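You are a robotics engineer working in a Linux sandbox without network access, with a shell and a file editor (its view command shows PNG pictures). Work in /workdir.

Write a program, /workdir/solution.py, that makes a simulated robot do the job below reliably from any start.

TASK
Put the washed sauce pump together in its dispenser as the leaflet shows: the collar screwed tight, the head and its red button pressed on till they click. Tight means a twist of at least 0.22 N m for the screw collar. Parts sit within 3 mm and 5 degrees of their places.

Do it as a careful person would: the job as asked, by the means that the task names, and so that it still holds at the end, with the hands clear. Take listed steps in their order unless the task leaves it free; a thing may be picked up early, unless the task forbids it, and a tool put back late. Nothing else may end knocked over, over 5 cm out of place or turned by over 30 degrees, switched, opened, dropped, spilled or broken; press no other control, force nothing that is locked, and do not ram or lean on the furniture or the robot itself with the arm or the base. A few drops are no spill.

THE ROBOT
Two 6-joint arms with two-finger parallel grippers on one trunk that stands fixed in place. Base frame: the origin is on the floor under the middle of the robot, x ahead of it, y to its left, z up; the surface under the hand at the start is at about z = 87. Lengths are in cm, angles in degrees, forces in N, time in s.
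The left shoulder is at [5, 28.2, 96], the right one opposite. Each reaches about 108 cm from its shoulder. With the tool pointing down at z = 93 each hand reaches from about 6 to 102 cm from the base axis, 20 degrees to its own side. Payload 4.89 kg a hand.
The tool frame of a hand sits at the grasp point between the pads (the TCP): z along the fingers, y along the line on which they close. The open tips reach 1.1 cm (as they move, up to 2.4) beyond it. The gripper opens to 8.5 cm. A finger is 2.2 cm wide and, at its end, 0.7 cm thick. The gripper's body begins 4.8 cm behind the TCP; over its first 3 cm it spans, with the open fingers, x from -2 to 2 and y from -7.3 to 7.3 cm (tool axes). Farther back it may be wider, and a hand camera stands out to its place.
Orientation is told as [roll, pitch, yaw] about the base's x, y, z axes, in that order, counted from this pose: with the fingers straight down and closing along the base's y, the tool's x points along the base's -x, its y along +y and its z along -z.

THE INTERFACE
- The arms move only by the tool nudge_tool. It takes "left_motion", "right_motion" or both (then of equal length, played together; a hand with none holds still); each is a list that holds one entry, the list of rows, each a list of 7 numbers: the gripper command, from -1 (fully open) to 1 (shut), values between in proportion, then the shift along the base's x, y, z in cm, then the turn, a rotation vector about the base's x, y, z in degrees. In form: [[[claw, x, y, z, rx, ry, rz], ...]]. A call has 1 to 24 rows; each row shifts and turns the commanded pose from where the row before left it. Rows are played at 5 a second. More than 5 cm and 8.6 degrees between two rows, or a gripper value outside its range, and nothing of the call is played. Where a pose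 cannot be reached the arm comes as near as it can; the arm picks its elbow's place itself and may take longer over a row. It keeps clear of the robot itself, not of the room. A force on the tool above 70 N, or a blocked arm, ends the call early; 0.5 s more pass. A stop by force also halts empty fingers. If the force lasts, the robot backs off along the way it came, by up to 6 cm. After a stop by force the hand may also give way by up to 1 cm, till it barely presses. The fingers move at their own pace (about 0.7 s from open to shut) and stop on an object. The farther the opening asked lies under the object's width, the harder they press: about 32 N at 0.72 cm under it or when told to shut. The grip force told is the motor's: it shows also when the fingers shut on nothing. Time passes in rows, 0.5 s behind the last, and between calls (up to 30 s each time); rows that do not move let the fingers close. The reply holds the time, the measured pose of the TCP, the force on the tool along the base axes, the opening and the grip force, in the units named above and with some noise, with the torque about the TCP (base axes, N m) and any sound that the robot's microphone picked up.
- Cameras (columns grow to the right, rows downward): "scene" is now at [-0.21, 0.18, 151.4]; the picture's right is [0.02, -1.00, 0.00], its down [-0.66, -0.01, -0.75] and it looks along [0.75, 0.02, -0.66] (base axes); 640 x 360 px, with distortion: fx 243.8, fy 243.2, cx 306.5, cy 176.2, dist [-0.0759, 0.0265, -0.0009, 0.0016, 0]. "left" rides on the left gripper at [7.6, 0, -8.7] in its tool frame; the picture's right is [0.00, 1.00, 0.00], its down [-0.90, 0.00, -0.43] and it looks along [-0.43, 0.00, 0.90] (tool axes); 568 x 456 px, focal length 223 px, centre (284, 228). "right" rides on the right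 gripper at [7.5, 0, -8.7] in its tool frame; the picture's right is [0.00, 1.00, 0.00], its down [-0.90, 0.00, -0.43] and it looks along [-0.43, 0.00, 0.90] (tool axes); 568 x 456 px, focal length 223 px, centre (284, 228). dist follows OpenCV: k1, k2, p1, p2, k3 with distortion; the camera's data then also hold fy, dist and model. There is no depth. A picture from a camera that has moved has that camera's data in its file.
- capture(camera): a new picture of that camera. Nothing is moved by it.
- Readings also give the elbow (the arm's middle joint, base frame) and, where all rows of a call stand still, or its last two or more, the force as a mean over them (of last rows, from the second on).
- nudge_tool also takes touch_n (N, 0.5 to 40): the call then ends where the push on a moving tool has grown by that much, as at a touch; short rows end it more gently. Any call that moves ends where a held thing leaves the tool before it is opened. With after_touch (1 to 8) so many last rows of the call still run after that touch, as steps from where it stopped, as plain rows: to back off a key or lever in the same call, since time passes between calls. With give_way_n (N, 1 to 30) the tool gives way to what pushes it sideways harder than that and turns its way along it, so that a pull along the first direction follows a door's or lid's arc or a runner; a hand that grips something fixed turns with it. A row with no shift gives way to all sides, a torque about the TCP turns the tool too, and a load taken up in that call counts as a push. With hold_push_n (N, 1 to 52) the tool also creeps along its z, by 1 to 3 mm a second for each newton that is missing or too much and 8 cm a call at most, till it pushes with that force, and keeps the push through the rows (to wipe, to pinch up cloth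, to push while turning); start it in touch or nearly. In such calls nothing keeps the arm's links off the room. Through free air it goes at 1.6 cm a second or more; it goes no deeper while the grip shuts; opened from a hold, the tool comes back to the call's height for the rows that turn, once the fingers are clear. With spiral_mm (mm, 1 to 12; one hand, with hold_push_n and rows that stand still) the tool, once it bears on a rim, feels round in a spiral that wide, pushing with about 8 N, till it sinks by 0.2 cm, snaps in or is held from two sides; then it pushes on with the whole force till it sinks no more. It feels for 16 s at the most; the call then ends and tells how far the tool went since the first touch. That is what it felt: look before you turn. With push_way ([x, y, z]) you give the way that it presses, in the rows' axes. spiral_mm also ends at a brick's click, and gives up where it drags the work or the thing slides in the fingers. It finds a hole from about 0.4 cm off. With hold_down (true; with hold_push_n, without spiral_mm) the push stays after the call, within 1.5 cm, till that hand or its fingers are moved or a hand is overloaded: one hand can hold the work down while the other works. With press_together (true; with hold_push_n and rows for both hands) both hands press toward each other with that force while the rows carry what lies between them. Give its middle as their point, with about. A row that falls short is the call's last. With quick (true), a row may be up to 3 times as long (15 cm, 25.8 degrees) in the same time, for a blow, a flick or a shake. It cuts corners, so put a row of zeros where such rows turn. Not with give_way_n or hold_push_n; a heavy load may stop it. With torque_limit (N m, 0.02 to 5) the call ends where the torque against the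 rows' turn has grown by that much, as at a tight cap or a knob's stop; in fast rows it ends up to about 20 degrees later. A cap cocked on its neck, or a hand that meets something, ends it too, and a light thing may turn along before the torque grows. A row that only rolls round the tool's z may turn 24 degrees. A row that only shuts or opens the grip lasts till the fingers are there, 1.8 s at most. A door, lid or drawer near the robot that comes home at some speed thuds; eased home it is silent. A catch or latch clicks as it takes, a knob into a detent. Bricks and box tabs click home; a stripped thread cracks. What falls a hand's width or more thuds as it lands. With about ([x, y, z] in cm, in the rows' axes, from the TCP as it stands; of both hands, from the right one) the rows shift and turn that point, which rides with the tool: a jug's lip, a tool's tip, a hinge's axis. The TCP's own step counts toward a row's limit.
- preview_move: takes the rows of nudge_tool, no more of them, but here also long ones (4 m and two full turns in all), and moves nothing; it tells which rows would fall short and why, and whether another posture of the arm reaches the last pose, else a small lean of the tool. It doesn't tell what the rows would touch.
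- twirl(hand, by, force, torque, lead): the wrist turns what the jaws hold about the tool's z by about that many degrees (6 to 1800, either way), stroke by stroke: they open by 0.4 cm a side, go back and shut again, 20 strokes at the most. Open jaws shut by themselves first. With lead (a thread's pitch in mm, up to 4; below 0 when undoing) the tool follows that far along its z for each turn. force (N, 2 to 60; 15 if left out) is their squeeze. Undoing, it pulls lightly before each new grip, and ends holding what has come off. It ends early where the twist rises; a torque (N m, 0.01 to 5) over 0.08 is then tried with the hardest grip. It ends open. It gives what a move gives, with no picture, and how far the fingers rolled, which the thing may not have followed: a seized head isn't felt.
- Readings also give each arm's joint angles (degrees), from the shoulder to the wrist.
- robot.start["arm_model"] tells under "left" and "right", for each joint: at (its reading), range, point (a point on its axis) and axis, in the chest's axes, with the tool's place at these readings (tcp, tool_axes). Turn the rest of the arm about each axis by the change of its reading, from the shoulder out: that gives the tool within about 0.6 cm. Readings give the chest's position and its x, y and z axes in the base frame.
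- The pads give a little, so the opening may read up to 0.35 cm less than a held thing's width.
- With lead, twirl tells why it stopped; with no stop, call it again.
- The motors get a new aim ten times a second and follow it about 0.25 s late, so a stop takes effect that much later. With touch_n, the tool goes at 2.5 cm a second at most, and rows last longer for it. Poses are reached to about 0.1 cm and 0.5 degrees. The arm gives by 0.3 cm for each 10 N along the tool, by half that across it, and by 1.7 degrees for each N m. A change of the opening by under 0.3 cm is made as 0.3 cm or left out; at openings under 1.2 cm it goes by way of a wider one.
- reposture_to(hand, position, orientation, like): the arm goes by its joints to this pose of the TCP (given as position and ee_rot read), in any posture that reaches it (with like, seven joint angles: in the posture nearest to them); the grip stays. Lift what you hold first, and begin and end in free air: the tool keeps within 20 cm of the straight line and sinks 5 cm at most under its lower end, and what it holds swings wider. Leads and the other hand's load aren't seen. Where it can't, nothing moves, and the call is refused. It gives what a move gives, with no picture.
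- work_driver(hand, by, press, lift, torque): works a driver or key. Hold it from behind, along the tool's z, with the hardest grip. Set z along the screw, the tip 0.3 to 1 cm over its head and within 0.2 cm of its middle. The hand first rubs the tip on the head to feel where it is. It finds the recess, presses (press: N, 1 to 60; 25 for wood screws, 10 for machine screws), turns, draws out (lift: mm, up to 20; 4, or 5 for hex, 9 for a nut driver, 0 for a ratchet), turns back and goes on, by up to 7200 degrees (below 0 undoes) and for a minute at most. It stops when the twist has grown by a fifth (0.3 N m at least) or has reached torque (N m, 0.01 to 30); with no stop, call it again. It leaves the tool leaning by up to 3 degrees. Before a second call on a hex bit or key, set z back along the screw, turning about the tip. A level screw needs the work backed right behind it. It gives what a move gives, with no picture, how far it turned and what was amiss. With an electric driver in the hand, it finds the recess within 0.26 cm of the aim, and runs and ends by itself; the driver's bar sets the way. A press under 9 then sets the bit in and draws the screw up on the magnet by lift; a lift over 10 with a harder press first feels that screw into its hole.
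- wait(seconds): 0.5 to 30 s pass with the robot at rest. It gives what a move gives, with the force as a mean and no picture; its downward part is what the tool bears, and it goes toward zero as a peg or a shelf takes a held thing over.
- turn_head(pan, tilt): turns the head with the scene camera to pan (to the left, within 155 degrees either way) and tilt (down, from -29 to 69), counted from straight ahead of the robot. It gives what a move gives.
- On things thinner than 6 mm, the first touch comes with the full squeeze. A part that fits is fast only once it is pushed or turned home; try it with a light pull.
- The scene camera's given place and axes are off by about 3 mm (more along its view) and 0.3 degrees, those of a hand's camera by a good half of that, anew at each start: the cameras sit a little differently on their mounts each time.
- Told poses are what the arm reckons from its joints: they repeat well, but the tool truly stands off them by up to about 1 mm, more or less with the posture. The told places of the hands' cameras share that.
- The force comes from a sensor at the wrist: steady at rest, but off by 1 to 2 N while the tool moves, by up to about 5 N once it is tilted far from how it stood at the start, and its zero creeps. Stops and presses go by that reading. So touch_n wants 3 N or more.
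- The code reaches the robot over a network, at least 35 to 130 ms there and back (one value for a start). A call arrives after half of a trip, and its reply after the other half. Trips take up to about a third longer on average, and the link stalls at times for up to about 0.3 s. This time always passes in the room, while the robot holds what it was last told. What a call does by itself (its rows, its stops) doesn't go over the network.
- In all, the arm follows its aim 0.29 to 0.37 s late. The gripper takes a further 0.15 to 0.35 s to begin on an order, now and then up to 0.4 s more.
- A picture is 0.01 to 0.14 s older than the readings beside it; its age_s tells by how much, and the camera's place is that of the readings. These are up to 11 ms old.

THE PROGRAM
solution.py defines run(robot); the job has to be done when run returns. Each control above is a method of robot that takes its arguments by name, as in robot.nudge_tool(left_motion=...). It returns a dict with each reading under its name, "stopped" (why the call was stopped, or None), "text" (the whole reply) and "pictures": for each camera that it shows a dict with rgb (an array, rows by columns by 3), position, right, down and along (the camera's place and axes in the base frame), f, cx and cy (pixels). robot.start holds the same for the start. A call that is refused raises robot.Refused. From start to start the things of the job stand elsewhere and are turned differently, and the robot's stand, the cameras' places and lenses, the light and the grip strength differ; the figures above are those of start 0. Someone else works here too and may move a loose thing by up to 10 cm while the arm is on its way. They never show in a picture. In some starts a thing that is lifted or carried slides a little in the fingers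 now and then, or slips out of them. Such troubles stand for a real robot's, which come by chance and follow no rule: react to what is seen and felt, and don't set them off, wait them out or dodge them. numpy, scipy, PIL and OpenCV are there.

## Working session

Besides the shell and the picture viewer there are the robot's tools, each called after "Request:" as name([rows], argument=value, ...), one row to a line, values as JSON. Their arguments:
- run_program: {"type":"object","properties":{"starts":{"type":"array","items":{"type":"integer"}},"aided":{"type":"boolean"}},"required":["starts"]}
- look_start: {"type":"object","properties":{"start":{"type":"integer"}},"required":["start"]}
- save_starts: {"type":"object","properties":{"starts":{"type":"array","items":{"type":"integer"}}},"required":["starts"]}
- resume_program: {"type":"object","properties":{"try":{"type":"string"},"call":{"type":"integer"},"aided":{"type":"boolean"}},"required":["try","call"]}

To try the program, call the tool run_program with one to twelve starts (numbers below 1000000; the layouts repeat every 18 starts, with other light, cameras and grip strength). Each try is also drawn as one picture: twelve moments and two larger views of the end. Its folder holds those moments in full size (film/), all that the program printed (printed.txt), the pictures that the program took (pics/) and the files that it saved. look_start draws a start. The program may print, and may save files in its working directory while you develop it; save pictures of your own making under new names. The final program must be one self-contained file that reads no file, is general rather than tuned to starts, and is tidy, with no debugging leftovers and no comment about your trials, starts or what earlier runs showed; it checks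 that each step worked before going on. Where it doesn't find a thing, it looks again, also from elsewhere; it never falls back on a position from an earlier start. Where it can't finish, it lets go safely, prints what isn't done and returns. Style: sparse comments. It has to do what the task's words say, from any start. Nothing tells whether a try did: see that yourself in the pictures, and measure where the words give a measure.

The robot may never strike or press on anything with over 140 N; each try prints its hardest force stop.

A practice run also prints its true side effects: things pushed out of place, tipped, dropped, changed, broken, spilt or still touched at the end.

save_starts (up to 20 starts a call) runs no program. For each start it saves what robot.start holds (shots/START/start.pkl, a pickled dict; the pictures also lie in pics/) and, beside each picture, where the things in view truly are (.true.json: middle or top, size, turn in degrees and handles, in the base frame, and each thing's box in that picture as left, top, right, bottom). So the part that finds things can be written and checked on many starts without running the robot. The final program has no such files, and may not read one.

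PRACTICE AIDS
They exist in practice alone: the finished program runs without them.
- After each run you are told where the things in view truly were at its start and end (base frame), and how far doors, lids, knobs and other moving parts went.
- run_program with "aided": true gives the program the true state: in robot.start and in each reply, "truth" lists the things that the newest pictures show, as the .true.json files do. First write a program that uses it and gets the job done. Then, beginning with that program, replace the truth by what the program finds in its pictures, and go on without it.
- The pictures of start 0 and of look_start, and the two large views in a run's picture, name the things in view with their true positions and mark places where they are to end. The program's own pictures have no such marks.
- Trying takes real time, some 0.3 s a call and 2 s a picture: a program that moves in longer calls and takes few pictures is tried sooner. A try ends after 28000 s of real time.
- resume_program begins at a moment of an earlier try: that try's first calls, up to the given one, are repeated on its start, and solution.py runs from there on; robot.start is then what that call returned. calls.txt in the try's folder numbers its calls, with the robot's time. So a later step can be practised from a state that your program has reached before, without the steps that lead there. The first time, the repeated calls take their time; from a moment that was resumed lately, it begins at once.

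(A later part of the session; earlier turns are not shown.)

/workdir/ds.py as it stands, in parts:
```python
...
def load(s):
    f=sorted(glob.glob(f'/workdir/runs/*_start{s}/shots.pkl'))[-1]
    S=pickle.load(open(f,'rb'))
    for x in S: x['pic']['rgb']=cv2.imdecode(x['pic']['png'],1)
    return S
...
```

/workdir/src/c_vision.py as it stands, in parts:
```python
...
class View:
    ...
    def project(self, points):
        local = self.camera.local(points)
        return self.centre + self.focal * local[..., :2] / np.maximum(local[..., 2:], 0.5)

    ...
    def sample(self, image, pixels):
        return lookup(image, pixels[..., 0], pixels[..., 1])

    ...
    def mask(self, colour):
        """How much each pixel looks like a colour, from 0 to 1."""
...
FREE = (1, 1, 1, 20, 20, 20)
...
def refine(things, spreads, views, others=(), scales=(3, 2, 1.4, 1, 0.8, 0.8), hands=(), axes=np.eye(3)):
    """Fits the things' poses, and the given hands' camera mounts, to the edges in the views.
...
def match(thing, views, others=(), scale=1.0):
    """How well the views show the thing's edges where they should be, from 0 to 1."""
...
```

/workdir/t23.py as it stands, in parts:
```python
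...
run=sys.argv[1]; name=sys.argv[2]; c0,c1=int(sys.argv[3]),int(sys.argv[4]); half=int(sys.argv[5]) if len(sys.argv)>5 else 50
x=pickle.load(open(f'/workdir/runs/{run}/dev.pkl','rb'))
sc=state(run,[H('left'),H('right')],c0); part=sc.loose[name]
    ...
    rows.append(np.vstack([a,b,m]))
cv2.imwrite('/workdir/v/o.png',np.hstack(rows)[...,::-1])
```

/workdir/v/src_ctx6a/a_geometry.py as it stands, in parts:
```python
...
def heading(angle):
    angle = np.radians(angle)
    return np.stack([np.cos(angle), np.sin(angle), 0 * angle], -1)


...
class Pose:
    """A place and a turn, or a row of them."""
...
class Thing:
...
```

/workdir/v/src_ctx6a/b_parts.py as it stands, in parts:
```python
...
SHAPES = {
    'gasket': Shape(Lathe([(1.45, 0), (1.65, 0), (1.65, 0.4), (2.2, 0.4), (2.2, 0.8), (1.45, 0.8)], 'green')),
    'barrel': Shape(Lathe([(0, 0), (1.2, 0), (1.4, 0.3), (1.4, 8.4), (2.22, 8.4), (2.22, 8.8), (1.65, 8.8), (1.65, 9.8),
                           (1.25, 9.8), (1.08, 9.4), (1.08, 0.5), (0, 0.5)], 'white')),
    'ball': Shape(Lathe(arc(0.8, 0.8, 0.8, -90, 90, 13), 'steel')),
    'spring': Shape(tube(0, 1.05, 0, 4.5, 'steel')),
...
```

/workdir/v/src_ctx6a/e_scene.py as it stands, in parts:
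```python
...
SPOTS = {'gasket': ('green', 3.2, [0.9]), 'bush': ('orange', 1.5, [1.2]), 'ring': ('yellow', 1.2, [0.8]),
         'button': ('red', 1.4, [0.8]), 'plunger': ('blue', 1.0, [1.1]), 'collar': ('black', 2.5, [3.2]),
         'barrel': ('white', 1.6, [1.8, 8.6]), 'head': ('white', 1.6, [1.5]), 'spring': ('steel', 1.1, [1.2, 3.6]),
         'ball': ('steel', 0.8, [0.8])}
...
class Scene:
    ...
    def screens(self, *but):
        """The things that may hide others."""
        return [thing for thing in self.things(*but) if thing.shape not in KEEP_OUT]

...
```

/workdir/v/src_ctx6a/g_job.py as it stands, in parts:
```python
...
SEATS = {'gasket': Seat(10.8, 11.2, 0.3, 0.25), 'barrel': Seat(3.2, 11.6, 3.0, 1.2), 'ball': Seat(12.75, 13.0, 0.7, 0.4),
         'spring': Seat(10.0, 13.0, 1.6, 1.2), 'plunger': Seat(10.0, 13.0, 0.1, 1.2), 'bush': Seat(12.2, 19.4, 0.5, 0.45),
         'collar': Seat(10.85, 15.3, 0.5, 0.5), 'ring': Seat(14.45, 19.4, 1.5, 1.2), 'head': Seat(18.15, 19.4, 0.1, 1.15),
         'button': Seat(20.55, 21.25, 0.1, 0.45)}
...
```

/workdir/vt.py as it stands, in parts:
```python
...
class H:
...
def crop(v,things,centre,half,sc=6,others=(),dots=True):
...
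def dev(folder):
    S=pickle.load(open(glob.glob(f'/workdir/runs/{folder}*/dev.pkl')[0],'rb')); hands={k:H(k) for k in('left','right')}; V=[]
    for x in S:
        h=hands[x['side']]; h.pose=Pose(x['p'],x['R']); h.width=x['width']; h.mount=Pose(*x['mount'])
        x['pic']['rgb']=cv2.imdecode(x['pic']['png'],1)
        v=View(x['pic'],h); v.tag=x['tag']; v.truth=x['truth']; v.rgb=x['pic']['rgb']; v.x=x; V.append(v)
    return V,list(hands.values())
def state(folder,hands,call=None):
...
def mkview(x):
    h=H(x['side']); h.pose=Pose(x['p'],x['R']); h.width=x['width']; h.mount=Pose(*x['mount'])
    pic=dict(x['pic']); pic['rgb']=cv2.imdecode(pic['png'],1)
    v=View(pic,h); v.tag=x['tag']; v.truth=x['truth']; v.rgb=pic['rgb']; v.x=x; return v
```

Request:
run_program(starts=[202,207,212,213,214,215,216,217,218,219,220,221], aided=false)

```text
start 202: the program ran to its end; ended at 1068 s after 479 calls; force stops 0; side effects: none; picture: runs/030_start202/film.png
truly, at the start (base frame, cm): neck gasket middle [56.5, 15.5, 88.7], turned -90.0 degrees; pump barrel middle [65.0, 15.5, 92.7], turned -90.0 degrees; valve ball middle [61.8, 23.4, 88.6], turned 89.0 degrees; return spring middle [69.1, 23.7, 90.0], turned 104.0 degrees; pump plunger middle [65.0, -14.5, 92.5], turned -90.0 degrees; guide bush middle [67.5, 0.9, 88.7], turned -171.0 degrees; portion ring middle [61.8, -33.6, 87.6], turned -119.0 degrees; screw collar middle [70.0, -8.8, 90.1], turned 12.0 degrees; pump head middle [52.5, -20.7, 89.3], turned -40.0 degrees; push button middle [46.4, -4.6, 88.3], turned 179.0 degrees; sanitiser spray trigger middle [76.8, -33.7, 109.5], turned to -0.0 degrees (shut 0.0, open 20.0); sauce dispenser middle [56.0, -0.5, 93.4], turned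 -90.0 degrees; sauce pump parts board middle [59.0, -0.5, 88.6], turned -90.0 degrees; striped glass cloth middle [86.6, 39.8, 120.9], its own corners [[96.3, 43.2, 118.6], [91.8, 29.4, 119.2], [91.8, 30.2, 121.6], [73.7, 50.9, 122.2]], 25% lying open; sauce pump leaflet middle [86.1, 9.1, 100.3], turned -87.0 degrees; sanitiser spray middle [80.0, -35.5, 100.5], turned -30.0 degrees
truly, at the end (base frame, cm): neck gasket middle [55.9, -0.4, 99.0], turned -114.0 degrees; pump barrel middle [55.9, -0.4, 95.9], turned -114.0 degrees; pump plunger middle [55.9, -0.5, 102.5], turned -75.0 degrees; guide bush middle [56.0, -0.5, 100.9], turned -143.0 degrees; portion ring middle [56.0, -0.4, 102.9], turned -81.0 degrees; screw collar middle [56.0, -0.4, 100.0], turned 7.0 degrees; pump head middle [55.9, -3.1, 107.5], turned -90.0 degrees; push button middle [55.9, -0.4, 109.0], turned 173.0 degrees; dish cloth middle [61.0, -54.5, 87.1], its own corners [[49.1, -42.7, 87.4], [49.1, -66.4, 87.2], [72.9, -66.4, 87.1], [72.9, -42.6, 87.3]], 100% lying open; dinner plate middle [61.0, 60.5, 88.2], turned 180.0 degrees; sanitiser spray trigger middle [76.8, -33.7, 109.5], turned to -0.0 degrees (shut 0.0, open 20.0)
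truly, parts that move: sanitiser spray trigger turns from 0 (shut) to 20 (open) degrees: -0 at the start, -0 to -0 on the way, -0 at the end
spring: it slipped out of the fingers
  (call 118)
bush: it is no longer where it was seen
  (call 204)
collar: it slipped out of the fingers
  (call 265)
Done.

start 207: the program ran to its end; ended at 1012 s after 428 calls; force stops 0; side effects: none; picture: runs/030_start207/film.png
truly, at the start (base frame, cm): neck gasket middle [56.5, 20.5, 88.7], turned -90.0 degrees; pump barrel middle [65.0, 20.5, 92.7], turned -90.0 degrees; valve ball middle [61.0, 29.7, 88.6], turned -9.0 degrees; return spring middle [69.7, 17.8, 90.0], turned 6.0 degrees; pump plunger middle [65.0, -9.5, 92.5], turned -90.0 degrees; guide bush middle [69.8, 2.0, 88.7], turned -91.0 degrees; portion ring middle [62.5, -29.2, 87.6], turned -136.0 degrees; screw collar middle [58.2, -16.1, 90.1], turned -161.0 degrees; pump head middle [47.9, -11.0, 89.3], turned 84.0 degrees; push button middle [48.9, 17.1, 88.5], turned 158.0 degrees; sanitiser spray trigger middle [76.8, -28.7, 109.5], turned to -0.0 degrees (shut 0.0, open 20.0); sauce dispenser middle [56.0, 4.5, 93.4], turned -90.0 degrees; sanitiser spray middle [80.0, -30.5, 100.5], turned -30.0 degrees; sauce pump parts board middle [59.0, 4.5, 88.6], turned -90.0 degrees; dish cloth middle [61.0, -49.5, 87.1], its own corners [[49.1, -37.7, 87.4], [49.1, -61.4, 87.2], [72.9, -61.4, 87.1], [72.9, -37.6, 87.3]], 100% lying open
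truly, at the end (base frame, cm): pump plunger middle [56.0, 4.5, 102.5], turned -179.0 degrees; portion ring middle [56.0, 4.5, 102.9], turned -100.0 degrees; screw collar middle [56.0, 4.5, 100.0], turned -158.0 degrees; pump head middle [56.1, 1.8, 107.5], turned -89.0 degrees; push button middle [56.0, 4.5, 109.0], turned 144.0 degrees; dish cloth middle [61.0, -49.5, 87.1], its own corners [[49.1, -37.7, 87.4], [49.1, -61.4, 87.2], [72.9, -61.4, 87.1], [72.9, -37.6, 87.3]], 100% lying open; dinner plate middle [61.0, 65.5, 88.2], turned 180.0 degrees; sanitiser spray trigger middle [76.8, -28.7, 109.5], turned to -0.0 degrees (shut 0.0, open 20.0)
truly, parts that move: sanitiser spray trigger turns from 0 (shut) to 20 (open) degrees: -0 at the start, -0 to -0 on the way, -0 at the end
bush: the fingers did not close on it
  (call 179)
bush: it is no longer where it was seen
  (call 187)
Done.

start 212: the program ran to its end; ended at 1797 s after 773 calls; force stops 0; side effects: none; picture: runs/030_start212/film.png
truly, at the start (base frame, cm): neck gasket middle [56.5, 15.5, 88.7], turned -90.0 degrees; pump barrel middle [65.9, 3.1, 92.7], turned 83.0 degrees; valve ball middle [47.4, 19.8, 88.6], turned 163.0 degrees; return spring middle [61.4, 21.6, 90.0], turned -147.0 degrees; pump plunger middle [65.0, -14.5, 92.5], turned -90.0 degrees; guide bush middle [73.9, -7.2, 87.9], turned -15.0 degrees; portion ring middle [62.2, -34.2, 87.6], turned 139.0 degrees; screw collar middle [57.4, -17.7, 90.1], turned -173.0 degrees; pump head middle [75.3, -24.5, 88.8], turned 9.0 degrees; push button middle [53.8, 9.1, 88.5], turned 44.0 degrees; sauce dispenser middle [56.0, -0.5, 93.4], turned -90.0 degrees; sauce pump parts board middle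 [59.0, -0.5, 88.6], turned -90.0 degrees; sanitiser spray middle [80.0, -35.5, 100.5], turned -30.0 degrees; striped glass cloth middle [86.6, 39.8, 120.9], its own corners [[96.3, 43.2, 118.6], [91.8, 29.4, 119.2], [91.8, 30.2, 121.6], [73.7, 50.9, 122.2]], 25% lying open; sauce pump leaflet middle [87.3, 9.6, 100.3], turned -91.0 degrees; dish cloth middle [61.0, -54.5, 87.1], its own corners [[49.1, -42.7, 87.4], [49.1, -66.4, 87.2], [72.9, -66.4, 87.1], [72.9, -42.6, 87.3]], 100% lying open
truly, at the end (base frame, cm): pump plunger middle [56.0, -0.5, 102.5], turned -79.0 degrees; portion ring middle [56.0, -0.5, 102.9], turned 179.0 degrees; screw collar middle [56.0, -0.5, 100.0], turned -173.0 degrees; pump head middle [75.3, -24.5, 88.8], turned 9.0 degrees; push button middle [53.8, 9.1, 88.5], turned 44.0 degrees; dish cloth middle [61.0, -54.5, 87.1], its own corners [[49.1, -42.7, 87.4], [49.1, -66.4, 87.2], [72.9, -66.4, 87.1], [72.9, -42.6, 87.3]], 100% lying open; dinner plate middle [61.0, 60.5, 88.2], turned 180.0 degrees; sanitiser spray trigger middle [76.8, -33.7, 109.5], turned to -0.0 degrees (shut 0.0, open 20.0)
truly, parts that move: sanitiser spray trigger turns from 0 (shut) to 20 (open) degrees: -0 at the start, -0 to -0 on the way, -0 at the end; detergent pump head slides from 0 (shut) to 18 (open) mm: -0 at the start, -0 to -0 on the way, -0 at the end
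bush: it is no longer where it was seen
  (call 169)
ring: it is not to be seen
  (call 393)
ring: it is not to be seen
  (call 487)
ring: it is not to be seen
  (call 581)
ring: it is not to be seen
  (call 675)
ring: it is not to be seen
  (call 769)
Not done: fit the ring, fit the head, press the head, aim the head, fit the button, press the button, check the head

start 213: the program ran to its end; ended at 2215 s after 979 calls; force stops 0; side effects: none; picture: runs/030_start213/film.png
truly, at the start (base frame, cm): neck gasket middle [56.5, 15.5, 88.7], turned -90.0 degrees; pump barrel middle [65.0, 15.5, 92.7], turned -90.0 degrees; valve ball middle [69.7, 24.4, 88.6], turned 146.0 degrees; return spring middle [43.7, 16.0, 88.0], turned 90.0 degrees; pump plunger middle [65.0, -14.5, 92.5], turned -90.0 degrees; guide bush middle [54.6, -9.7, 88.7], turned -100.0 degrees; portion ring middle [67.8, -33.1, 87.6], turned -77.0 degrees; screw collar middle [56.5, -19.3, 90.1], turned -90.0 degrees; pump head middle [66.6, -23.9, 89.3], turned 23.0 degrees; push button middle [48.4, 9.8, 88.5], turned -107.0 degrees; sanitiser spray trigger middle [76.8, -33.7, 109.5], turned to -0.0 degrees (shut 0.0, open 20.0); sauce dispenser middle [56.0, -0.5, 93.4], turned -90.0 degrees; sauce pump parts board middle [59.0, -0.5, 88.6], turned -90.0 degrees; sauce pump leaflet middle [85.3, 8.6, 100.3], turned -89.0 degrees; sanitiser spray middle [80.0, -35.5, 100.5], turned -30.0 degrees; striped glass cloth middle [86.6, 39.8, 120.9], its own corners [[96.3, 43.2, 118.6], [91.8, 29.4, 119.2], [91.8, 30.2, 121.6], [73.7, 50.9, 122.2]], 25% lying open
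truly, at the end (base frame, cm): portion ring middle [56.0, -0.6, 102.9], turned -75.0 degrees; screw collar middle [56.1, -0.5, 100.0], turned -82.0 degrees; pump head middle [56.0, -3.3, 107.5], turned -90.0 degrees; push button middle [56.0, -0.6, 109.0], turned -110.0 degrees; dish cloth middle [61.0, -54.5, 87.1], its own corners [[49.1, -42.7, 87.4], [49.1, -66.4, 87.2], [72.9, -66.4, 87.1], [72.9, -42.6, 87.3]], 100% lying open; dinner plate middle [61.0, 60.5, 88.2], turned 180.0 degrees; sanitiser spray trigger middle [76.8, -33.7, 109.5], turned to -0.0 degrees (shut 0.0, open 20.0)
truly, parts that move: sanitiser spray trigger turns from 0 (shut) to 20 (open) degrees: -0 at the start, -0 to -0 on the way, -0 at the end; detergent pump head slides from 0 (shut) to 18 (open) mm: -0 at the start, -0 to -0 on the way, -0 at the end
gasket: it slipped out of the fingers
  (call 46)
bush: it is not to be seen
  (call 300)
bush: it is not to be seen
  (call 395)
bush: it is not to be seen
  (call 488)
bush: it is not to be seen
  (call 581)
ring: it is not to be seen
  (call 781)
ring: it is not to be seen
  (call 872)
Done.

start 214: the program ran to its end; ended at 1617 s after 701 calls; force stops 0; side effects: none; picture: runs/030_start214/film.png
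truly, at the start (base frame, cm): neck gasket middle [66.5, 10.5, 88.7], turned -90.0 degrees; pump barrel middle [75.0, 10.5, 92.7], turned -90.0 degrees; valve ball middle [71.1, 20.5, 88.6], turned 142.0 degrees; return spring middle [60.6, 15.4, 90.0], turned 13.0 degrees; pump plunger middle [75.0, -19.5, 92.5], turned -90.0 degrees; guide bush middle [79.8, 0.4, 88.7], turned 33.0 degrees; portion ring middle [76.2, -37.3, 87.6], turned 14.0 degrees; screw collar middle [66.9, -20.9, 90.1], turned 44.0 degrees; pump head middle [76.7, -27.9, 89.3], turned 28.0 degrees; push button middle [57.6, 5.2, 88.5], turned 165.0 degrees; sanitiser spray trigger middle [86.8, -38.7, 109.5], turned to -0.0 degrees (shut 0.0, open 20.0); sanitiser spray middle [90.0, -40.5, 100.5], turned -30.0 degrees; dish cloth middle [71.0, -59.5, 87.1], its own corners [[59.1, -47.7, 87.4], [59.1, -71.4, 87.2], [82.9, -71.4, 87.1], [82.9, -47.6, 87.3]], 100% lying open; sauce dispenser middle [66.0, -5.5, 93.4], turned -90.0 degrees; sauce pump parts board middle [69.0, -5.5, 88.6], turned -90.0 degrees; steel scourer middle [95.0, -22.5, 89.1]
truly, at the end (base frame, cm): pump plunger middle [66.0, -5.5, 102.5], turned -43.0 degrees; portion ring middle [66.0, -5.5, 102.9], turned 103.0 degrees; screw collar middle [66.0, -5.5, 100.0], turned 46.0 degrees; pump head middle [66.0, -8.2, 107.5], turned -90.0 degrees; push button middle [66.0, -5.5, 109.0], turned 161.0 degrees
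truly, parts that move: sanitiser spray trigger turns from 0 (shut) to 20 (open) degrees: -0 at the start, -0 to -0 on the way, -0 at the end; detergent pump head slides from 0 (shut) to 18 (open) mm: -0 at the start, -0 to -0 on the way, -0 at the end
gasket: it sits badly in the fingers
  (call 47)
gasket: it sits badly in the fingers
  (call 75)
gasket: it is no longer where it was seen
  (call 87)
gasket: it is not to be seen
  (call 173)
gasket: it is not to be seen
  (call 258)
Done.

start 215: the program ran to its end; ended at 937 s after 411 calls; force stops 0; side effects: none; picture: runs/030_start215/film.png
truly, at the start (base frame, cm): neck gasket middle [61.5, 15.5, 88.7], turned -90.0 degrees; pump barrel middle [69.9, 12.0, 92.7], turned -123.0 degrees; valve ball middle [68.9, 20.1, 88.6], turned 99.0 degrees; return spring middle [52.5, 26.7, 90.0], turned -121.0 degrees; pump plunger middle [70.0, -14.5, 92.5], turned -90.0 degrees; guide bush middle [61.5, -11.5, 88.8], turned -90.0 degrees; portion ring middle [70.3, -29.3, 88.4], turned -48.0 degrees; screw collar middle [71.9, -2.4, 90.1], turned -100.0 degrees; pump head middle [52.9, -15.8, 89.3], turned -87.0 degrees; push button middle [58.2, 9.6, 88.5], turned -174.0 degrees; sanitiser spray trigger middle [81.8, -33.7, 109.5], turned to -0.0 degrees (shut 0.0, open 20.0); sauce dispenser middle [61.0, -0.5, 93.4], turned -90.0 degrees; sauce pump parts board middle [64.0, -0.5, 88.6], turned -90.0 degrees; sanitiser spray middle [85.0, -35.5, 100.5], turned -30.0 degrees
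truly, at the end (base frame, cm): portion ring middle [61.0, -0.5, 102.9], turned -19.0 degrees; screw collar middle [61.0, -0.5, 100.0], turned -70.0 degrees; pump head middle [61.1, -3.1, 107.5], turned -89.0 degrees; push button middle [61.0, -0.5, 109.0], turned -162.0 degrees; dish cloth middle [66.0, -54.5, 87.1], its own corners [[54.1, -42.7, 87.4], [54.1, -66.4, 87.2], [77.9, -66.4, 87.1], [77.9, -42.6, 87.3]], 100% lying open; dinner plate middle [66.0, 60.5, 88.2], turned 180.0 degrees
truly, parts that move: sanitiser spray trigger turns from 0 (shut) to 20 (open) degrees: -0 at the start, -0 to -0 on the way, -0 at the end; detergent pump head slides from 0 (shut) to 18 (open) mm: -0 at the start, -0 to -0 on the way, -0 at the end
collar: it is no longer where it was seen
  (call 197)
button: row 3 steps farther than a row can; nothing moved
  (call 363)
Done.

start 216: the program ran to its end; ended at 1025 s after 416 calls; force stops 0; side effects: none; picture: runs/030_start216/film.png
truly, at the start (base frame, cm): neck gasket middle [66.5, 20.5, 88.7], turned -90.0 degrees; pump barrel middle [75.9, 5.9, 92.7], turned 170.0 degrees; valve ball middle [55.6, 25.8, 87.8], turned 91.0 degrees; return spring middle [83.3, 18.2, 88.0], turned 93.0 degrees; pump plunger middle [75.0, -9.5, 92.5], turned -90.0 degrees; guide bush middle [83.4, 4.6, 87.9], turned 83.0 degrees; portion ring middle [71.1, -29.7, 87.6], turned -162.0 degrees; screw collar middle [64.9, -12.1, 90.1], turned 171.0 degrees; pump head middle [82.2, -15.4, 88.8], turned 86.0 degrees; push button middle [57.3, 15.7, 88.5], turned -125.0 degrees; sanitiser spray trigger middle [86.8, -28.7, 109.5], turned to -0.0 degrees (shut 0.0, open 20.0); dish cloth middle [71.0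, -49.5, 87.1], its own corners [[59.1, -37.7, 87.4], [59.1, -61.4, 87.2], [82.9, -61.4, 87.1], [82.9, -37.6, 87.3]], 100% lying open; sanitiser spray middle [90.0, -30.5, 100.5], turned -30.0 degrees; sauce dispenser middle [66.0, 4.5, 93.4], turned -90.0 degrees; sauce pump parts board middle [69.0, 4.5, 88.6], turned -90.0 degrees
truly, at the end (base frame, cm): pump plunger middle [66.0, 4.5, 102.5], turned -65.0 degrees; portion ring middle [66.0, 4.6, 102.9], turned -131.0 degrees; screw collar middle [66.0, 4.5, 100.0], turned 179.0 degrees; pump head middle [65.9, 1.8, 107.5], turned -90.0 degrees; push button middle [65.9, 4.5, 109.0], turned -131.0 degrees
truly, parts that move: sanitiser spray trigger turns from 0 (shut) to 20 (open) degrees: -0 at the start, -0 to -0 on the way, -0 at the end
Done.

start 217: the program ran to its end; ended at 898 s after 383 calls; force stops 0; side effects: none; picture: runs/030_start217/film.png
truly, at the start (base frame, cm): neck gasket middle [56.5, 15.5, 88.7], turned -90.0 degrees; pump barrel middle [65.0, 15.5, 92.7], turned -90.0 degrees; valve ball middle [50.3, 14.0, 88.6], turned -155.0 degrees; return spring middle [73.4, 22.9, 88.0], turned 89.0 degrees; pump plunger middle [65.0, -14.5, 92.5], turned -90.0 degrees; guide bush middle [70.4, -9.9, 88.7], turned -169.0 degrees; portion ring middle [74.5, -27.1, 87.6], turned -102.0 degrees; screw collar middle [56.5, -19.3, 90.1], turned -90.0 degrees; pump head middle [65.0, -23.7, 89.7], turned -90.0 degrees; push button middle [46.3, 1.6, 88.2], turned 103.0 degrees; sanitiser spray trigger middle [76.8, -33.7, 109.5], turned to -0.0 degrees (shut 0.0, open 20.0); sauce dispenser middle [56.0, -0.5, 93.4], turned -90.0 degrees; sanitiser spray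 middle [80.0, -35.5, 100.5], turned -30.0 degrees; sauce pump parts board middle [59.0, -0.5, 88.6], turned -90.0 degrees; steel scourer middle [85.0, -17.5, 89.1]; dish cloth middle [61.0, -54.5, 87.1], its own corners [[49.1, -42.7, 87.4], [49.1, -66.4, 87.2], [72.9, -66.4, 87.1], [72.9, -42.6, 87.3]], 100% lying open
truly, at the end (base frame, cm): pump plunger middle [56.0, -0.6, 102.5], turned -79.0 degrees; portion ring middle [56.1, -0.6, 102.9], turned 38.0 degrees; screw collar middle [56.0, -0.6, 100.0], turned -77.0 degrees; pump head middle [56.1, -3.3, 107.5], turned -88.0 degrees; push button middle [56.0, -0.6, 109.0], turned 95.0 degrees; dish cloth middle [61.0, -54.5, 87.1], its own corners [[49.1, -42.7, 87.4], [49.1, -66.4, 87.2], [72.9, -66.4, 87.1], [72.9, -42.6, 87.3]], 100% lying open; dinner plate middle [61.0, 60.5, 88.2], turned 180.0 degrees; sanitiser spray trigger middle [76.8, -33.7, 109.5], turned to -0.0 degrees (shut 0.0, open 20.0)
truly, parts that move: sanitiser spray trigger turns from 0 (shut) to 20 (open) degrees: -0 at the start, -0 to -0 on the way, -0 at the end
Done.

start 218: the program ran to its end; ended at 964 s after 413 calls; force stops 0; side effects: none; picture: runs/030_start218/film.png
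truly, at the start (base frame, cm): neck gasket middle [56.5, 5.5, 88.7], turned -90.0 degrees; pump barrel middle [65.0, 5.5, 92.7], turned -90.0 degrees; valve ball middle [69.7, 15.5, 88.6], turned -134.0 degrees; return spring middle [51.8, 14.0, 90.0], turned -131.0 degrees; pump plunger middle [65.0, -24.5, 92.5], turned -90.0 degrees; guide bush middle [68.5, -13.3, 88.7], turned 129.0 degrees; portion ring middle [72.4, -37.0, 87.6], turned 149.0 degrees; screw collar middle [58.1, -27.6, 90.1], turned -13.0 degrees; pump head middle [65.0, -33.7, 89.7], turned -90.0 degrees; push button middle [71.5, 0.2, 88.3], turned -21.0 degrees; sanitiser spray trigger middle [76.8, -43.7, 109.5], turned to -0.0 degrees (shut 0.0, open 20.0); sanitiser spray middle [80.0, -45.5, 100.5], turned -30.0 degrees; sauce dispenser middle [56.0, -10.5, 93.4], turned -90.0 degrees; striped glass cloth middle [86.6, 29.8, 120.9], its own corners [[96.2, 33.2, 118.6], [91.8, 19.4, 119.2], [91.8, 20.2, 121.6], [73.7, 40.9, 122.2]], 25% lying open; sauce pump parts board middle [59.0, -10.5, 88.6], turned -90.0 degrees; sauce pump leaflet middle [86.4, 0.9, 100.3], turned -94.0 degrees
truly, at the end (base frame, cm): portion ring middle [56.0, -10.4, 102.9], turned 165.0 degrees; screw collar middle [56.0, -10.5, 100.0], turned -14.0 degrees; pump head middle [56.0, -13.1, 107.5], turned -90.0 degrees; push button middle [55.9, -10.5, 109.0], turned -80.0 degrees; dinner plate middle [61.0, 50.5, 88.2], turned 180.0 degrees; sanitiser spray trigger middle [76.8, -43.7, 109.5], turned to -0.0 degrees (shut 0.0, open 20.0); dish cloth middle [61.0, -64.5, 87.1], its own corners [[49.1, -52.7, 87.4], [49.1, -76.4, 87.2], [72.9, -76.4, 87.1], [72.9, -52.6, 87.3]], 100% lying open
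truly, parts that move: sanitiser spray trigger turns from 0 (shut) to 20 (open) degrees: -0 at the start, -0 to -0 on the way, -0 at the end; detergent pump head slides from 0 (shut) to 18 (open) mm: -0 at the start, -0 to -0 on the way, -0 at the end
button: it sits badly in the fingers
  (call 354)
Done.

start 219: the program ran to its end; ended at 964 s after 422 calls; force stops 0; side effects: none; picture: runs/030_start219/film.png
truly, at the start (base frame, cm): neck gasket middle [56.5, 15.5, 88.7], turned -90.0 degrees; pump barrel middle [64.1, 12.4, 92.7], turned -35.0 degrees; valve ball middle [48.4, 28.1, 88.6], turned 116.0 degrees; return spring middle [61.2, 23.6, 90.0], turned 113.0 degrees; pump plunger middle [65.0, -14.5, 92.5], turned -90.0 degrees; guide bush middle [73.4, -17.5, 87.9], turned 66.0 degrees; portion ring middle [68.4, -33.7, 87.6], turned -86.0 degrees; screw collar middle [56.6, -12.0, 90.1], turned 116.0 degrees; pump head middle [57.8, -22.4, 89.3], turned 89.0 degrees; push button middle [50.5, 9.5, 88.5], turned -90.0 degrees; sanitiser spray trigger middle [76.8, -33.7, 109.5], turned to -0.0 degrees (shut 0.0, open 20.0); sauce dispenser middle [56.0, -0.5, 93.4], turned -90.0 degrees; striped glass cloth middle [86.6, 39.8, 120.9], its own corners [[96.3, 43.2, 118.6], [91.8, 29.4, 119.2], [91.8, 30.2, 121.6], [73.7, 50.9, 122.2]], 25% lying open; sanitiser spray middle [80.0, -35.5, 100.5], turned -30.0 degrees; sauce pump parts board middle [59.0, -0.5, 88.6], turned -90.0 degrees; detergent pump head middle [92.5, -17.5, 134.3], slid to -0.0 (shut 0.0, open 1.8)
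truly, at the end (base frame, cm): portion ring middle [56.1, -0.5, 102.9], turned -94.0 degrees; screw collar middle [56.1, -0.5, 100.0], turned 70.0 degrees; pump head middle [56.0, -3.1, 107.5], turned -91.0 degrees; push button middle [56.0, -0.5, 109.0], turned -91.0 degrees; dish cloth middle [61.0, -54.5, 87.1], its own corners [[49.1, -42.7, 87.4], [49.1, -66.4, 87.2], [72.9, -66.4, 87.1], [72.9, -42.6, 87.3]], 100% lying open; dinner plate middle [61.0, 60.5, 88.2], turned 180.0 degrees; sanitiser spray trigger middle [76.8, -33.7, 109.5], turned to -0.0 degrees (shut 0.0, open 20.0)
truly, parts that move: sanitiser spray trigger turns from 0 (shut) to 20 (open) degrees: -0 at the start, -0 to -0 on the way, -0 at the end; detergent pump head slides from 0 (shut) to 18 (open) mm: -0 at the start, -0 to -0 on the way, -0 at the end
Done.

start 220: the program ran to its end; ended at 1058 s after 473 calls; force stops 0; side effects: none; picture: runs/030_start220/film.png
truly, at the start (base frame, cm): neck gasket middle [56.5, 15.5, 88.7], turned -90.0 degrees; pump barrel middle [65.0, 15.5, 92.7], turned -90.0 degrees; valve ball middle [61.8, 23.4, 88.6], turned 89.0 degrees; return spring middle [69.1, 23.7, 90.0], turned 104.0 degrees; pump plunger middle [65.0, -14.5, 92.5], turned -90.0 degrees; guide bush middle [67.5, 0.9, 88.7], turned -171.0 degrees; portion ring middle [61.8, -33.6, 87.6], turned -119.0 degrees; screw collar middle [70.0, -8.8, 90.1], turned 12.0 degrees; pump head middle [52.5, -20.7, 89.3], turned -40.0 degrees; push button middle [46.4, -4.6, 88.3], turned 179.0 degrees; sanitiser spray trigger middle [76.8, -33.7, 109.5], turned to -0.0 degrees (shut 0.0, open 20.0); sauce dispenser middle [56.0, -0.5, 93.4], turned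 -90.0 degrees; sanitiser spray middle [80.0, -35.5, 100.5], turned -30.0 degrees; sauce pump parts board middle [59.0, -0.5, 88.6], turned -90.0 degrees; dish cloth middle [61.0, -54.5, 87.1], its own corners [[49.1, -42.7, 87.4], [49.1, -66.4, 87.2], [72.9, -66.4, 87.1], [72.9, -42.6, 87.3]], 100% lying open
truly, at the end (base frame, cm): neck gasket middle [56.0, -0.6, 99.0], turned -114.0 degrees; pump barrel middle [56.0, -0.6, 95.9], turned -112.0 degrees; pump plunger middle [56.0, -0.6, 102.5], turned -72.0 degrees; guide bush middle [56.0, -0.6, 100.9], turned -178.0 degrees; portion ring middle [56.0, -0.6, 102.9], turned -89.0 degrees; screw collar middle [56.0, -0.6, 100.0], turned 16.0 degrees; pump head middle [55.9, -3.2, 107.5], turned -90.0 degrees; push button middle [55.9, -0.6, 109.0], turned -159.0 degrees; dish cloth middle [61.0, -54.5, 87.1], its own corners [[49.1, -42.7, 87.4], [49.1, -66.4, 87.2], [72.9, -66.4, 87.1], [72.9, -42.6, 87.3]], 100% lying open; dinner plate middle [61.0, 60.5, 88.2], turned 180.0 degrees; sanitiser spray trigger middle [76.8, -33.7, 109.5], turned to -0.0 degrees (shut 0.0, open 20.0)
truly, parts that move: sanitiser spray trigger turns from 0 (shut) to 20 (open) degrees: -0 at the start, -0 to -0 on the way, -0 at the end; detergent pump head slides from 0 (shut) to 18 (open) mm: -0 at the start, -0 to -0 on the way, -0 at the end
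head: it slipped out of the fingers
  (call 379)
Done.

start 221: the program ran to its end; ended at 1937 s after 671 calls; force stops 0; side effects: none; picture: runs/030_start221/film.png
truly, at the start (base frame, cm): neck gasket middle [71.5, 5.5, 88.7], turned -90.0 degrees; pump barrel middle [77.7, 2.9, 92.7], turned -99.0 degrees; valve ball middle [63.3, 14.5, 88.6], turned -42.0 degrees; return spring middle [59.7, 5.8, 88.0], turned -90.0 degrees; pump plunger middle [80.0, -24.5, 92.5], turned -90.0 degrees; guide bush middle [89.8, -7.6, 87.9], turned -78.0 degrees; portion ring middle [66.4, -34.9, 88.4], turned -177.0 degrees; screw collar middle [68.4, -28.6, 90.1], turned 82.0 degrees; pump head middle [80.0, -33.7, 89.7], turned -90.0 degrees; push button middle [62.6, -0.9, 88.5], turned -119.0 degrees; sanitiser spray trigger middle [91.8, -43.7, 109.5], turned to -0.0 degrees (shut 0.0, open 20.0); sauce dispenser middle [71.0, -10.5, 93.4], turned -90.0 degrees; sanitiser spray middle [95.0, -45.5, 100.5], turned -30.0 degrees; sauce pump parts board middle [74.0, -10.5, 88.6], turned -90.0 degrees; dish cloth middle [76.0, -64.5, 87.1], its own corners [[64.1, -52.7, 87.4], [64.1, -76.4, 87.2], [87.9, -76.4, 87.1], [87.9, -52.6, 87.3]], 100% lying open
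truly, at the end (base frame, cm): portion ring middle [70.9, -10.4, 102.9], turned -152.0 degrees; screw collar middle [70.9, -10.5, 100.0], turned 83.0 degrees; pump head middle [70.9, -13.1, 107.5], turned -90.0 degrees; push button middle [70.8, -10.5, 109.0], turned -75.0 degrees
truly, parts that move: sanitiser spray trigger turns from 0 (shut) to 20 (open) degrees: -0 at the start, -0 to -0 on the way, -0 at the end; detergent pump head slides from 0 (shut) to 18 (open) mm: -0 at the start, -0 to -0 on the way, -0 at the end
bush: it slipped out of the fingers
  (call 206)
bush: the fingers did not close on it
  (call 230)
bush: it is no longer where it was seen
  (call 238)
head: it slipped out of the fingers
  (call 418)
head: it is no longer where it was seen
  (call 456)
head: it is no longer where it was seen
  (call 501)
head: it is no longer where it was seen
  (call 546)
Done.
```

```bash
cd /workdir && f(){ echo "--- $1"; sed -n "/== $2/,/== $3/p" runs/030_start$1/log.txt | grep -v "^      " | grep -v "dispenser\|RECOVER" | cut -c1-170 | head -$4; }; f 212 "fit ring" "withdraw" 16; f 213 "fit bush" "fit collar" 40 | grep -v "search.*False"; f 213 "fit ring" "fit head" 30 | grep -v "search.*False"; f 214 "fit gasket" "fit barrel" 60; f 221 "fit head" "press head" 70
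```

```text
--- 212
== fit ring call 284
  plan ring right cost 0.10 final True lean 0/0 open 4.50 hold [0.   0.   2.71]
  track ring True [ 62.18 -34.37  87.6 ] 0.51 
  plan ring right cost 0.09 final True lean 0/0 open 4.50 hold [0.   0.   2.71]
  load ring m 0.32>0.35 before  after  w 2.48 disp 0.59
  STOP ring 0.05
  sits ring False None | 
  search ring [ 56.12  -0.69 111.  ] False None None 
  search ring [57.46 -0.67 87.8 ] False None None 
  search ring [42.46 -0.71 87.8 ] False None None 
  search ring [27.46 -0.75 87.8 ] False None None 
  TROUBLE it is not to be seen
  sits ring False None | 
  search ring [ 56.12  -0.69 111.  ] False None None 
  search ring [57.46 -0.67 87.8 ] False None None 
  search ring [42.46 -0.71 87.8 ] False None None 
--- 213
== fit bush call 190
  plan bush right cost 0.36 final True lean 0/0 open 5.20 hold [0.  0.  3.3]
  track bush True [54.65 -9.69 88.7 ] 0.46 
  plan bush right cost 0.40 final True lean 0/0 open 5.20 hold [0.  0.  3.3]
  load bush m 0.17>0.29 before  after  w 3.2 disp 0.51
  STOP bush -0.01
  sits bush False None | 
  TROUBLE it is not to be seen
  sits bush False None | 
  TROUBLE it is not to be seen
  sits bush False None | 
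  TROUBLE it is not to be seen
  sits bush False None | 
  TROUBLE it is not to be seen
  sits bush True [-0.03 -0.18  0.05] tilt 4.1 yaw 0.4 | 
== fit collar call 590
--- 213
== fit ring call 664
  plan ring right cost 0.87 final True lean 10/10 open 4.50 hold [-0.26  0.    2.68]
  track ring True [ 67.79 -33.19  87.67] 0.57 
  plan ring right cost 0.92 final True lean 8/10 open 4.50 hold [-0.22 -0.14  2.68]
  load ring m 0.27>0.28 before  after  w 2.45 disp 0.49
  STOP ring 0.10
  sits ring False None | 
  TROUBLE it is not to be seen
  sits ring False None | 
  TROUBLE it is not to be seen
  sits ring True [-0.15 -0.03  0.11] tilt 1.7 yaw -1.7 | 
== fit head call 883
--- 214
== fit gasket call 26
  plan gasket left cost 0.02 final True lean 0/0 open 2.05 hold [0.41 1.52 2.92]
  track gasket True [66.51 10.53 88.77] 0.53 
  plan gasket left cost 0.02 final True lean 0/0 open 2.05 hold [0.41 1.52 2.92]
  TROUBLE it sits badly in the fingers
  load gasket m 0.44>0.49 before  after  w 1.19 disp 0.16
  plan gasket right cost 0.03 final True lean 0/0 open 2.05 hold [-1.11  1.11  2.92]
  track gasket True [48.91 -5.54 87.4 ] 0.72 
  plan gasket right cost 0.03 final True lean 0/0 open 2.05 hold [-1.11  1.11  2.92]
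  TROUBLE it sits badly in the fingers
  load gasket m 0.39>0.50 before  after  w 1.19 disp 0.21
  plan gasket right cost 0.08 final True lean 0/0 open 2.05 hold [-0.41  1.52  2.92]
  track gasket False None None 
  TROUBLE it is no longer where it was seen
  search gasket [ 49.12  -5.51 111.  ] False None None 
  search gasket [67.54 -5.53 87.8 ] False None None 
  search gasket [52.54 -5.52 87.8 ] False None None 
  search gasket [37.54 -5.5  87.8 ] False None None 
  TROUBLE it is not to be seen
  search gasket [ 49.12  -5.51 111.  ] False None None 
  search gasket [67.54 -5.53 87.8 ] False None None 
  search gasket [52.54 -5.52 87.8 ] False None None 
  search gasket [37.54 -5.5  87.8 ] False None None 
  TROUBLE it is not to be seen
  search gasket [ 49.12  -5.51 111.  ] False None None 
  search gasket [67.54 -5.53 87.8 ] False None None 
  search gasket [52.54 -5.52 87.8 ] True [ 37.14 -27.04  87.4 ] 0.62 
  track gasket True [ 37.13 -27.03  87.4 ] 0.65 
  plan gasket right cost 0.04 final True lean 0/0 open 2.05 hold [0.   1.57 2.92]
  track gasket True [ 37.14 -27.04  87.4 ] 0.65 
  plan gasket right cost 0.03 final True lean 0/0 open 2.05 hold [0.41 1.52 2.92]
  load gasket m 0.25>0.45 before  after  w 1.19 disp 0.60
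  STOP gasket -0.18
  sits gasket True [-0.01 -0.03 -0.04] tilt 0.4 yaw -7.3 | 
== fit barrel call 353
--- 221
== fit head call 397
  label 179.90166468330315 board -0.0983353166968447
  plan head right cost 0.13 final True lean 0/0 open 5.40 hold [0.   0.   2.95]
  track head True [ 79.89 -33.57  89.73] 0.79 
  plan head right cost 0.13 final True lean 0/0 open 5.40 hold [0.   0.   2.95]
  TROUBLE it slipped out of the fingers
  search head [ 71.25 -25.88 111.  ] True [ 67.25 -32.92  89.04] 0.81 
  track head True [ 67.29 -32.94  89.04] 0.81 
  plan head right cost 2.49 final False lean 17/50 open 5.40 hold [-0.24 -0.24 -0.13]
  track head True [ 67.29 -32.95  89.  ] 0.81 
  plan head right cost 2.49 final False lean 17/50 open 5.40 hold [-0.24 -0.24 -0.13]
  load head m 0.32>0.55 before  after  w 3.31 disp 0.35
  plan head right cost 3.65 final True lean 42/50 open 5.40 hold [-0.35 -0.2   2.33]
  track head False None None 
  TROUBLE it is no longer where it was seen
  search head [ 53.97 -10.32 111.  ] True [ 55.06 -10.59  88.23] 0.58 
  track head True [ 55.08 -10.62  88.2 ] 0.57 
  plan head right cost 2.53 final False lean 17/50 open 5.40 hold [-0.24  0.24 -0.13]
  track head True [ 55.06 -10.6   88.24] 0.57 
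  plan head right cost 2.53 final False lean 17/50 open 5.40 hold [-0.24  0.24 -0.13]
  load head m 0.12>0.42 before  after  w 3.36 disp 0.22
  plan head left cost 3.72 final True lean 56/40 open 5.40 hold [-0.33  0.09  2.55]
  track head False None None 
  TROUBLE it is no longer where it was seen
  search head [ 54.04 -10.38 111.  ] True [ 54.34 -12.31  88.22] 0.57 
  track head True [ 54.36 -12.31  88.23] 0.59 
  plan head right cost 2.56 final False lean 18/50 open 5.40 hold [-0.24 -0.24 -0.13]
  track head True [ 54.37 -12.32  88.26] 0.58 
  plan head right cost 2.55 final False lean 17/50 open 5.40 hold [-0.24 -0.24 -0.13]
  load head m 0.20>0.58 before  after  w 3.31 disp 0.32
  plan head right cost 3.64 final True lean 42/50 open 5.40 hold [-0.35 -0.2   2.33]
  track head False None None 
  TROUBLE it is no longer where it was seen
  search head [ 53.9  -10.32 111.  ] True [ 56.32 -10.99  88.14] 0.58 
  track head True [ 56.34 -11.01  88.22] 0.58 
  plan head right cost 2.53 final False lean 18/40 open 5.40 hold [-0.25  0.94 -0.38]
  track head True [ 56.34 -11.01  88.22] 0.58 
  plan head right cost 2.54 final False lean 19/40 open 5.40 hold [-0.25  0.94 -0.38]
  load head m 0.21>0.38 before  after  w 3.36 disp 0.17
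  plan head right cost 3.58 final False lean 42/50 open 5.40 hold [-0.49  0.84  2.8 ]
  track head True [ 54.21 -10.15  88.23] 0.51 
  plan head right cost 4.53 final False lean 46/50 open 5.40 hold [-0.47  1.76  2.93]
  load head m 0.25>0.50 before  after  w 3.24 disp 0.21
  plan head right cost 0.14 final True lean 0/0 open 5.40 hold [0.   0.   2.95]
  track head True [ 53.98 -10.23  88.55] 0.54 
  plan head right cost 0.14 final True lean 0/0 open 5.40 hold [0.   0.   2.95]
  load head m 0.42>0.56 before  after  w 3.36 disp 0.63
  STOP head 0.68
  sits head True [-0.02 -0.11  0.02] tilt 1.6 yaw -90.6 | 
== press head call 627
```

```bash
cd /workdir && cat > t30.py <<'EOF'
from vt import *
rows=[]
for run,name in (('030_start212','ring'),('030_start213','ring'),('030_start213','bush')):
    x=[s for s in pickle.load(open(f'/workdir/runs/{run}/dev.pkl','rb')) if s['tag']==name and s['why']=='inspect' and name in s['fitted']][:3]
    sc=state(run,[H('left'),H('right')],x[0]['call']); sc.dispenser.pose=Pose(x[-1]['dispenser']); sc.loose.pop(name,None)
    sc.fitted={n:Thing(SHAPES[n],Pose(*p)) for n,p in x[-1]['fitted'].items() if n!=name}
    V=[mkview(s) for s in x]; part=Thing(SHAPES[name],Pose(sc.dispenser.pose.p+SEATS[name].height*Z)); oth=sc.screens()
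    refine([part],[FREE],V,oth); print(run,name,match(part,V,oth),[round(match(part,[v],oth),2) for v in V])
    r=[]
    for v in V[:2]:
        r+=[crop(v,[part],part.middle,40,3,oth,dots=False),crop(v,[part],part.middle,40,3,oth)]
        hsv=cv2.cvtColor(v.image,cv2.COLOR_RGB2HSV); px=v.project(part.pose@(1.05*heading(np.arange(0,360,60))+part.shape.height*Z)); print(v.sample(hsv,px).mean(0))
        v.rgb=np.repeat((v.mask(SPOTS[name][0])*255).astype(np.uint8)[...,None],3,2); r.append(crop(v,[part],part.middle,40,3,oth))
    rows.append(np.hstack(r))
cv2.imwrite('/workdir/v/o.png',np.vstack(rows)[...,::-1])
EOF
python3 t30.py
```

```text
030_start212 ring 0.30042490745626144 [np.float64(0.17), np.float64(0.3), np.float64(0.31)]
[45.87  0.35  0.6 ]
[70.23  0.62  0.55]
030_start213 ring 0.299856797099832 [np.float64(0.21), np.float64(0.3), np.float64(0.26)]
[48.18  0.43  0.49]
[68.04  0.63  0.45]
030_start213 bush 0.31173312824424715 [np.float64(0.09), np.float64(0.35), np.float64(0.37)]
[22.1   0.44  0.49]
[43.63  0.63  0.5 ]
```

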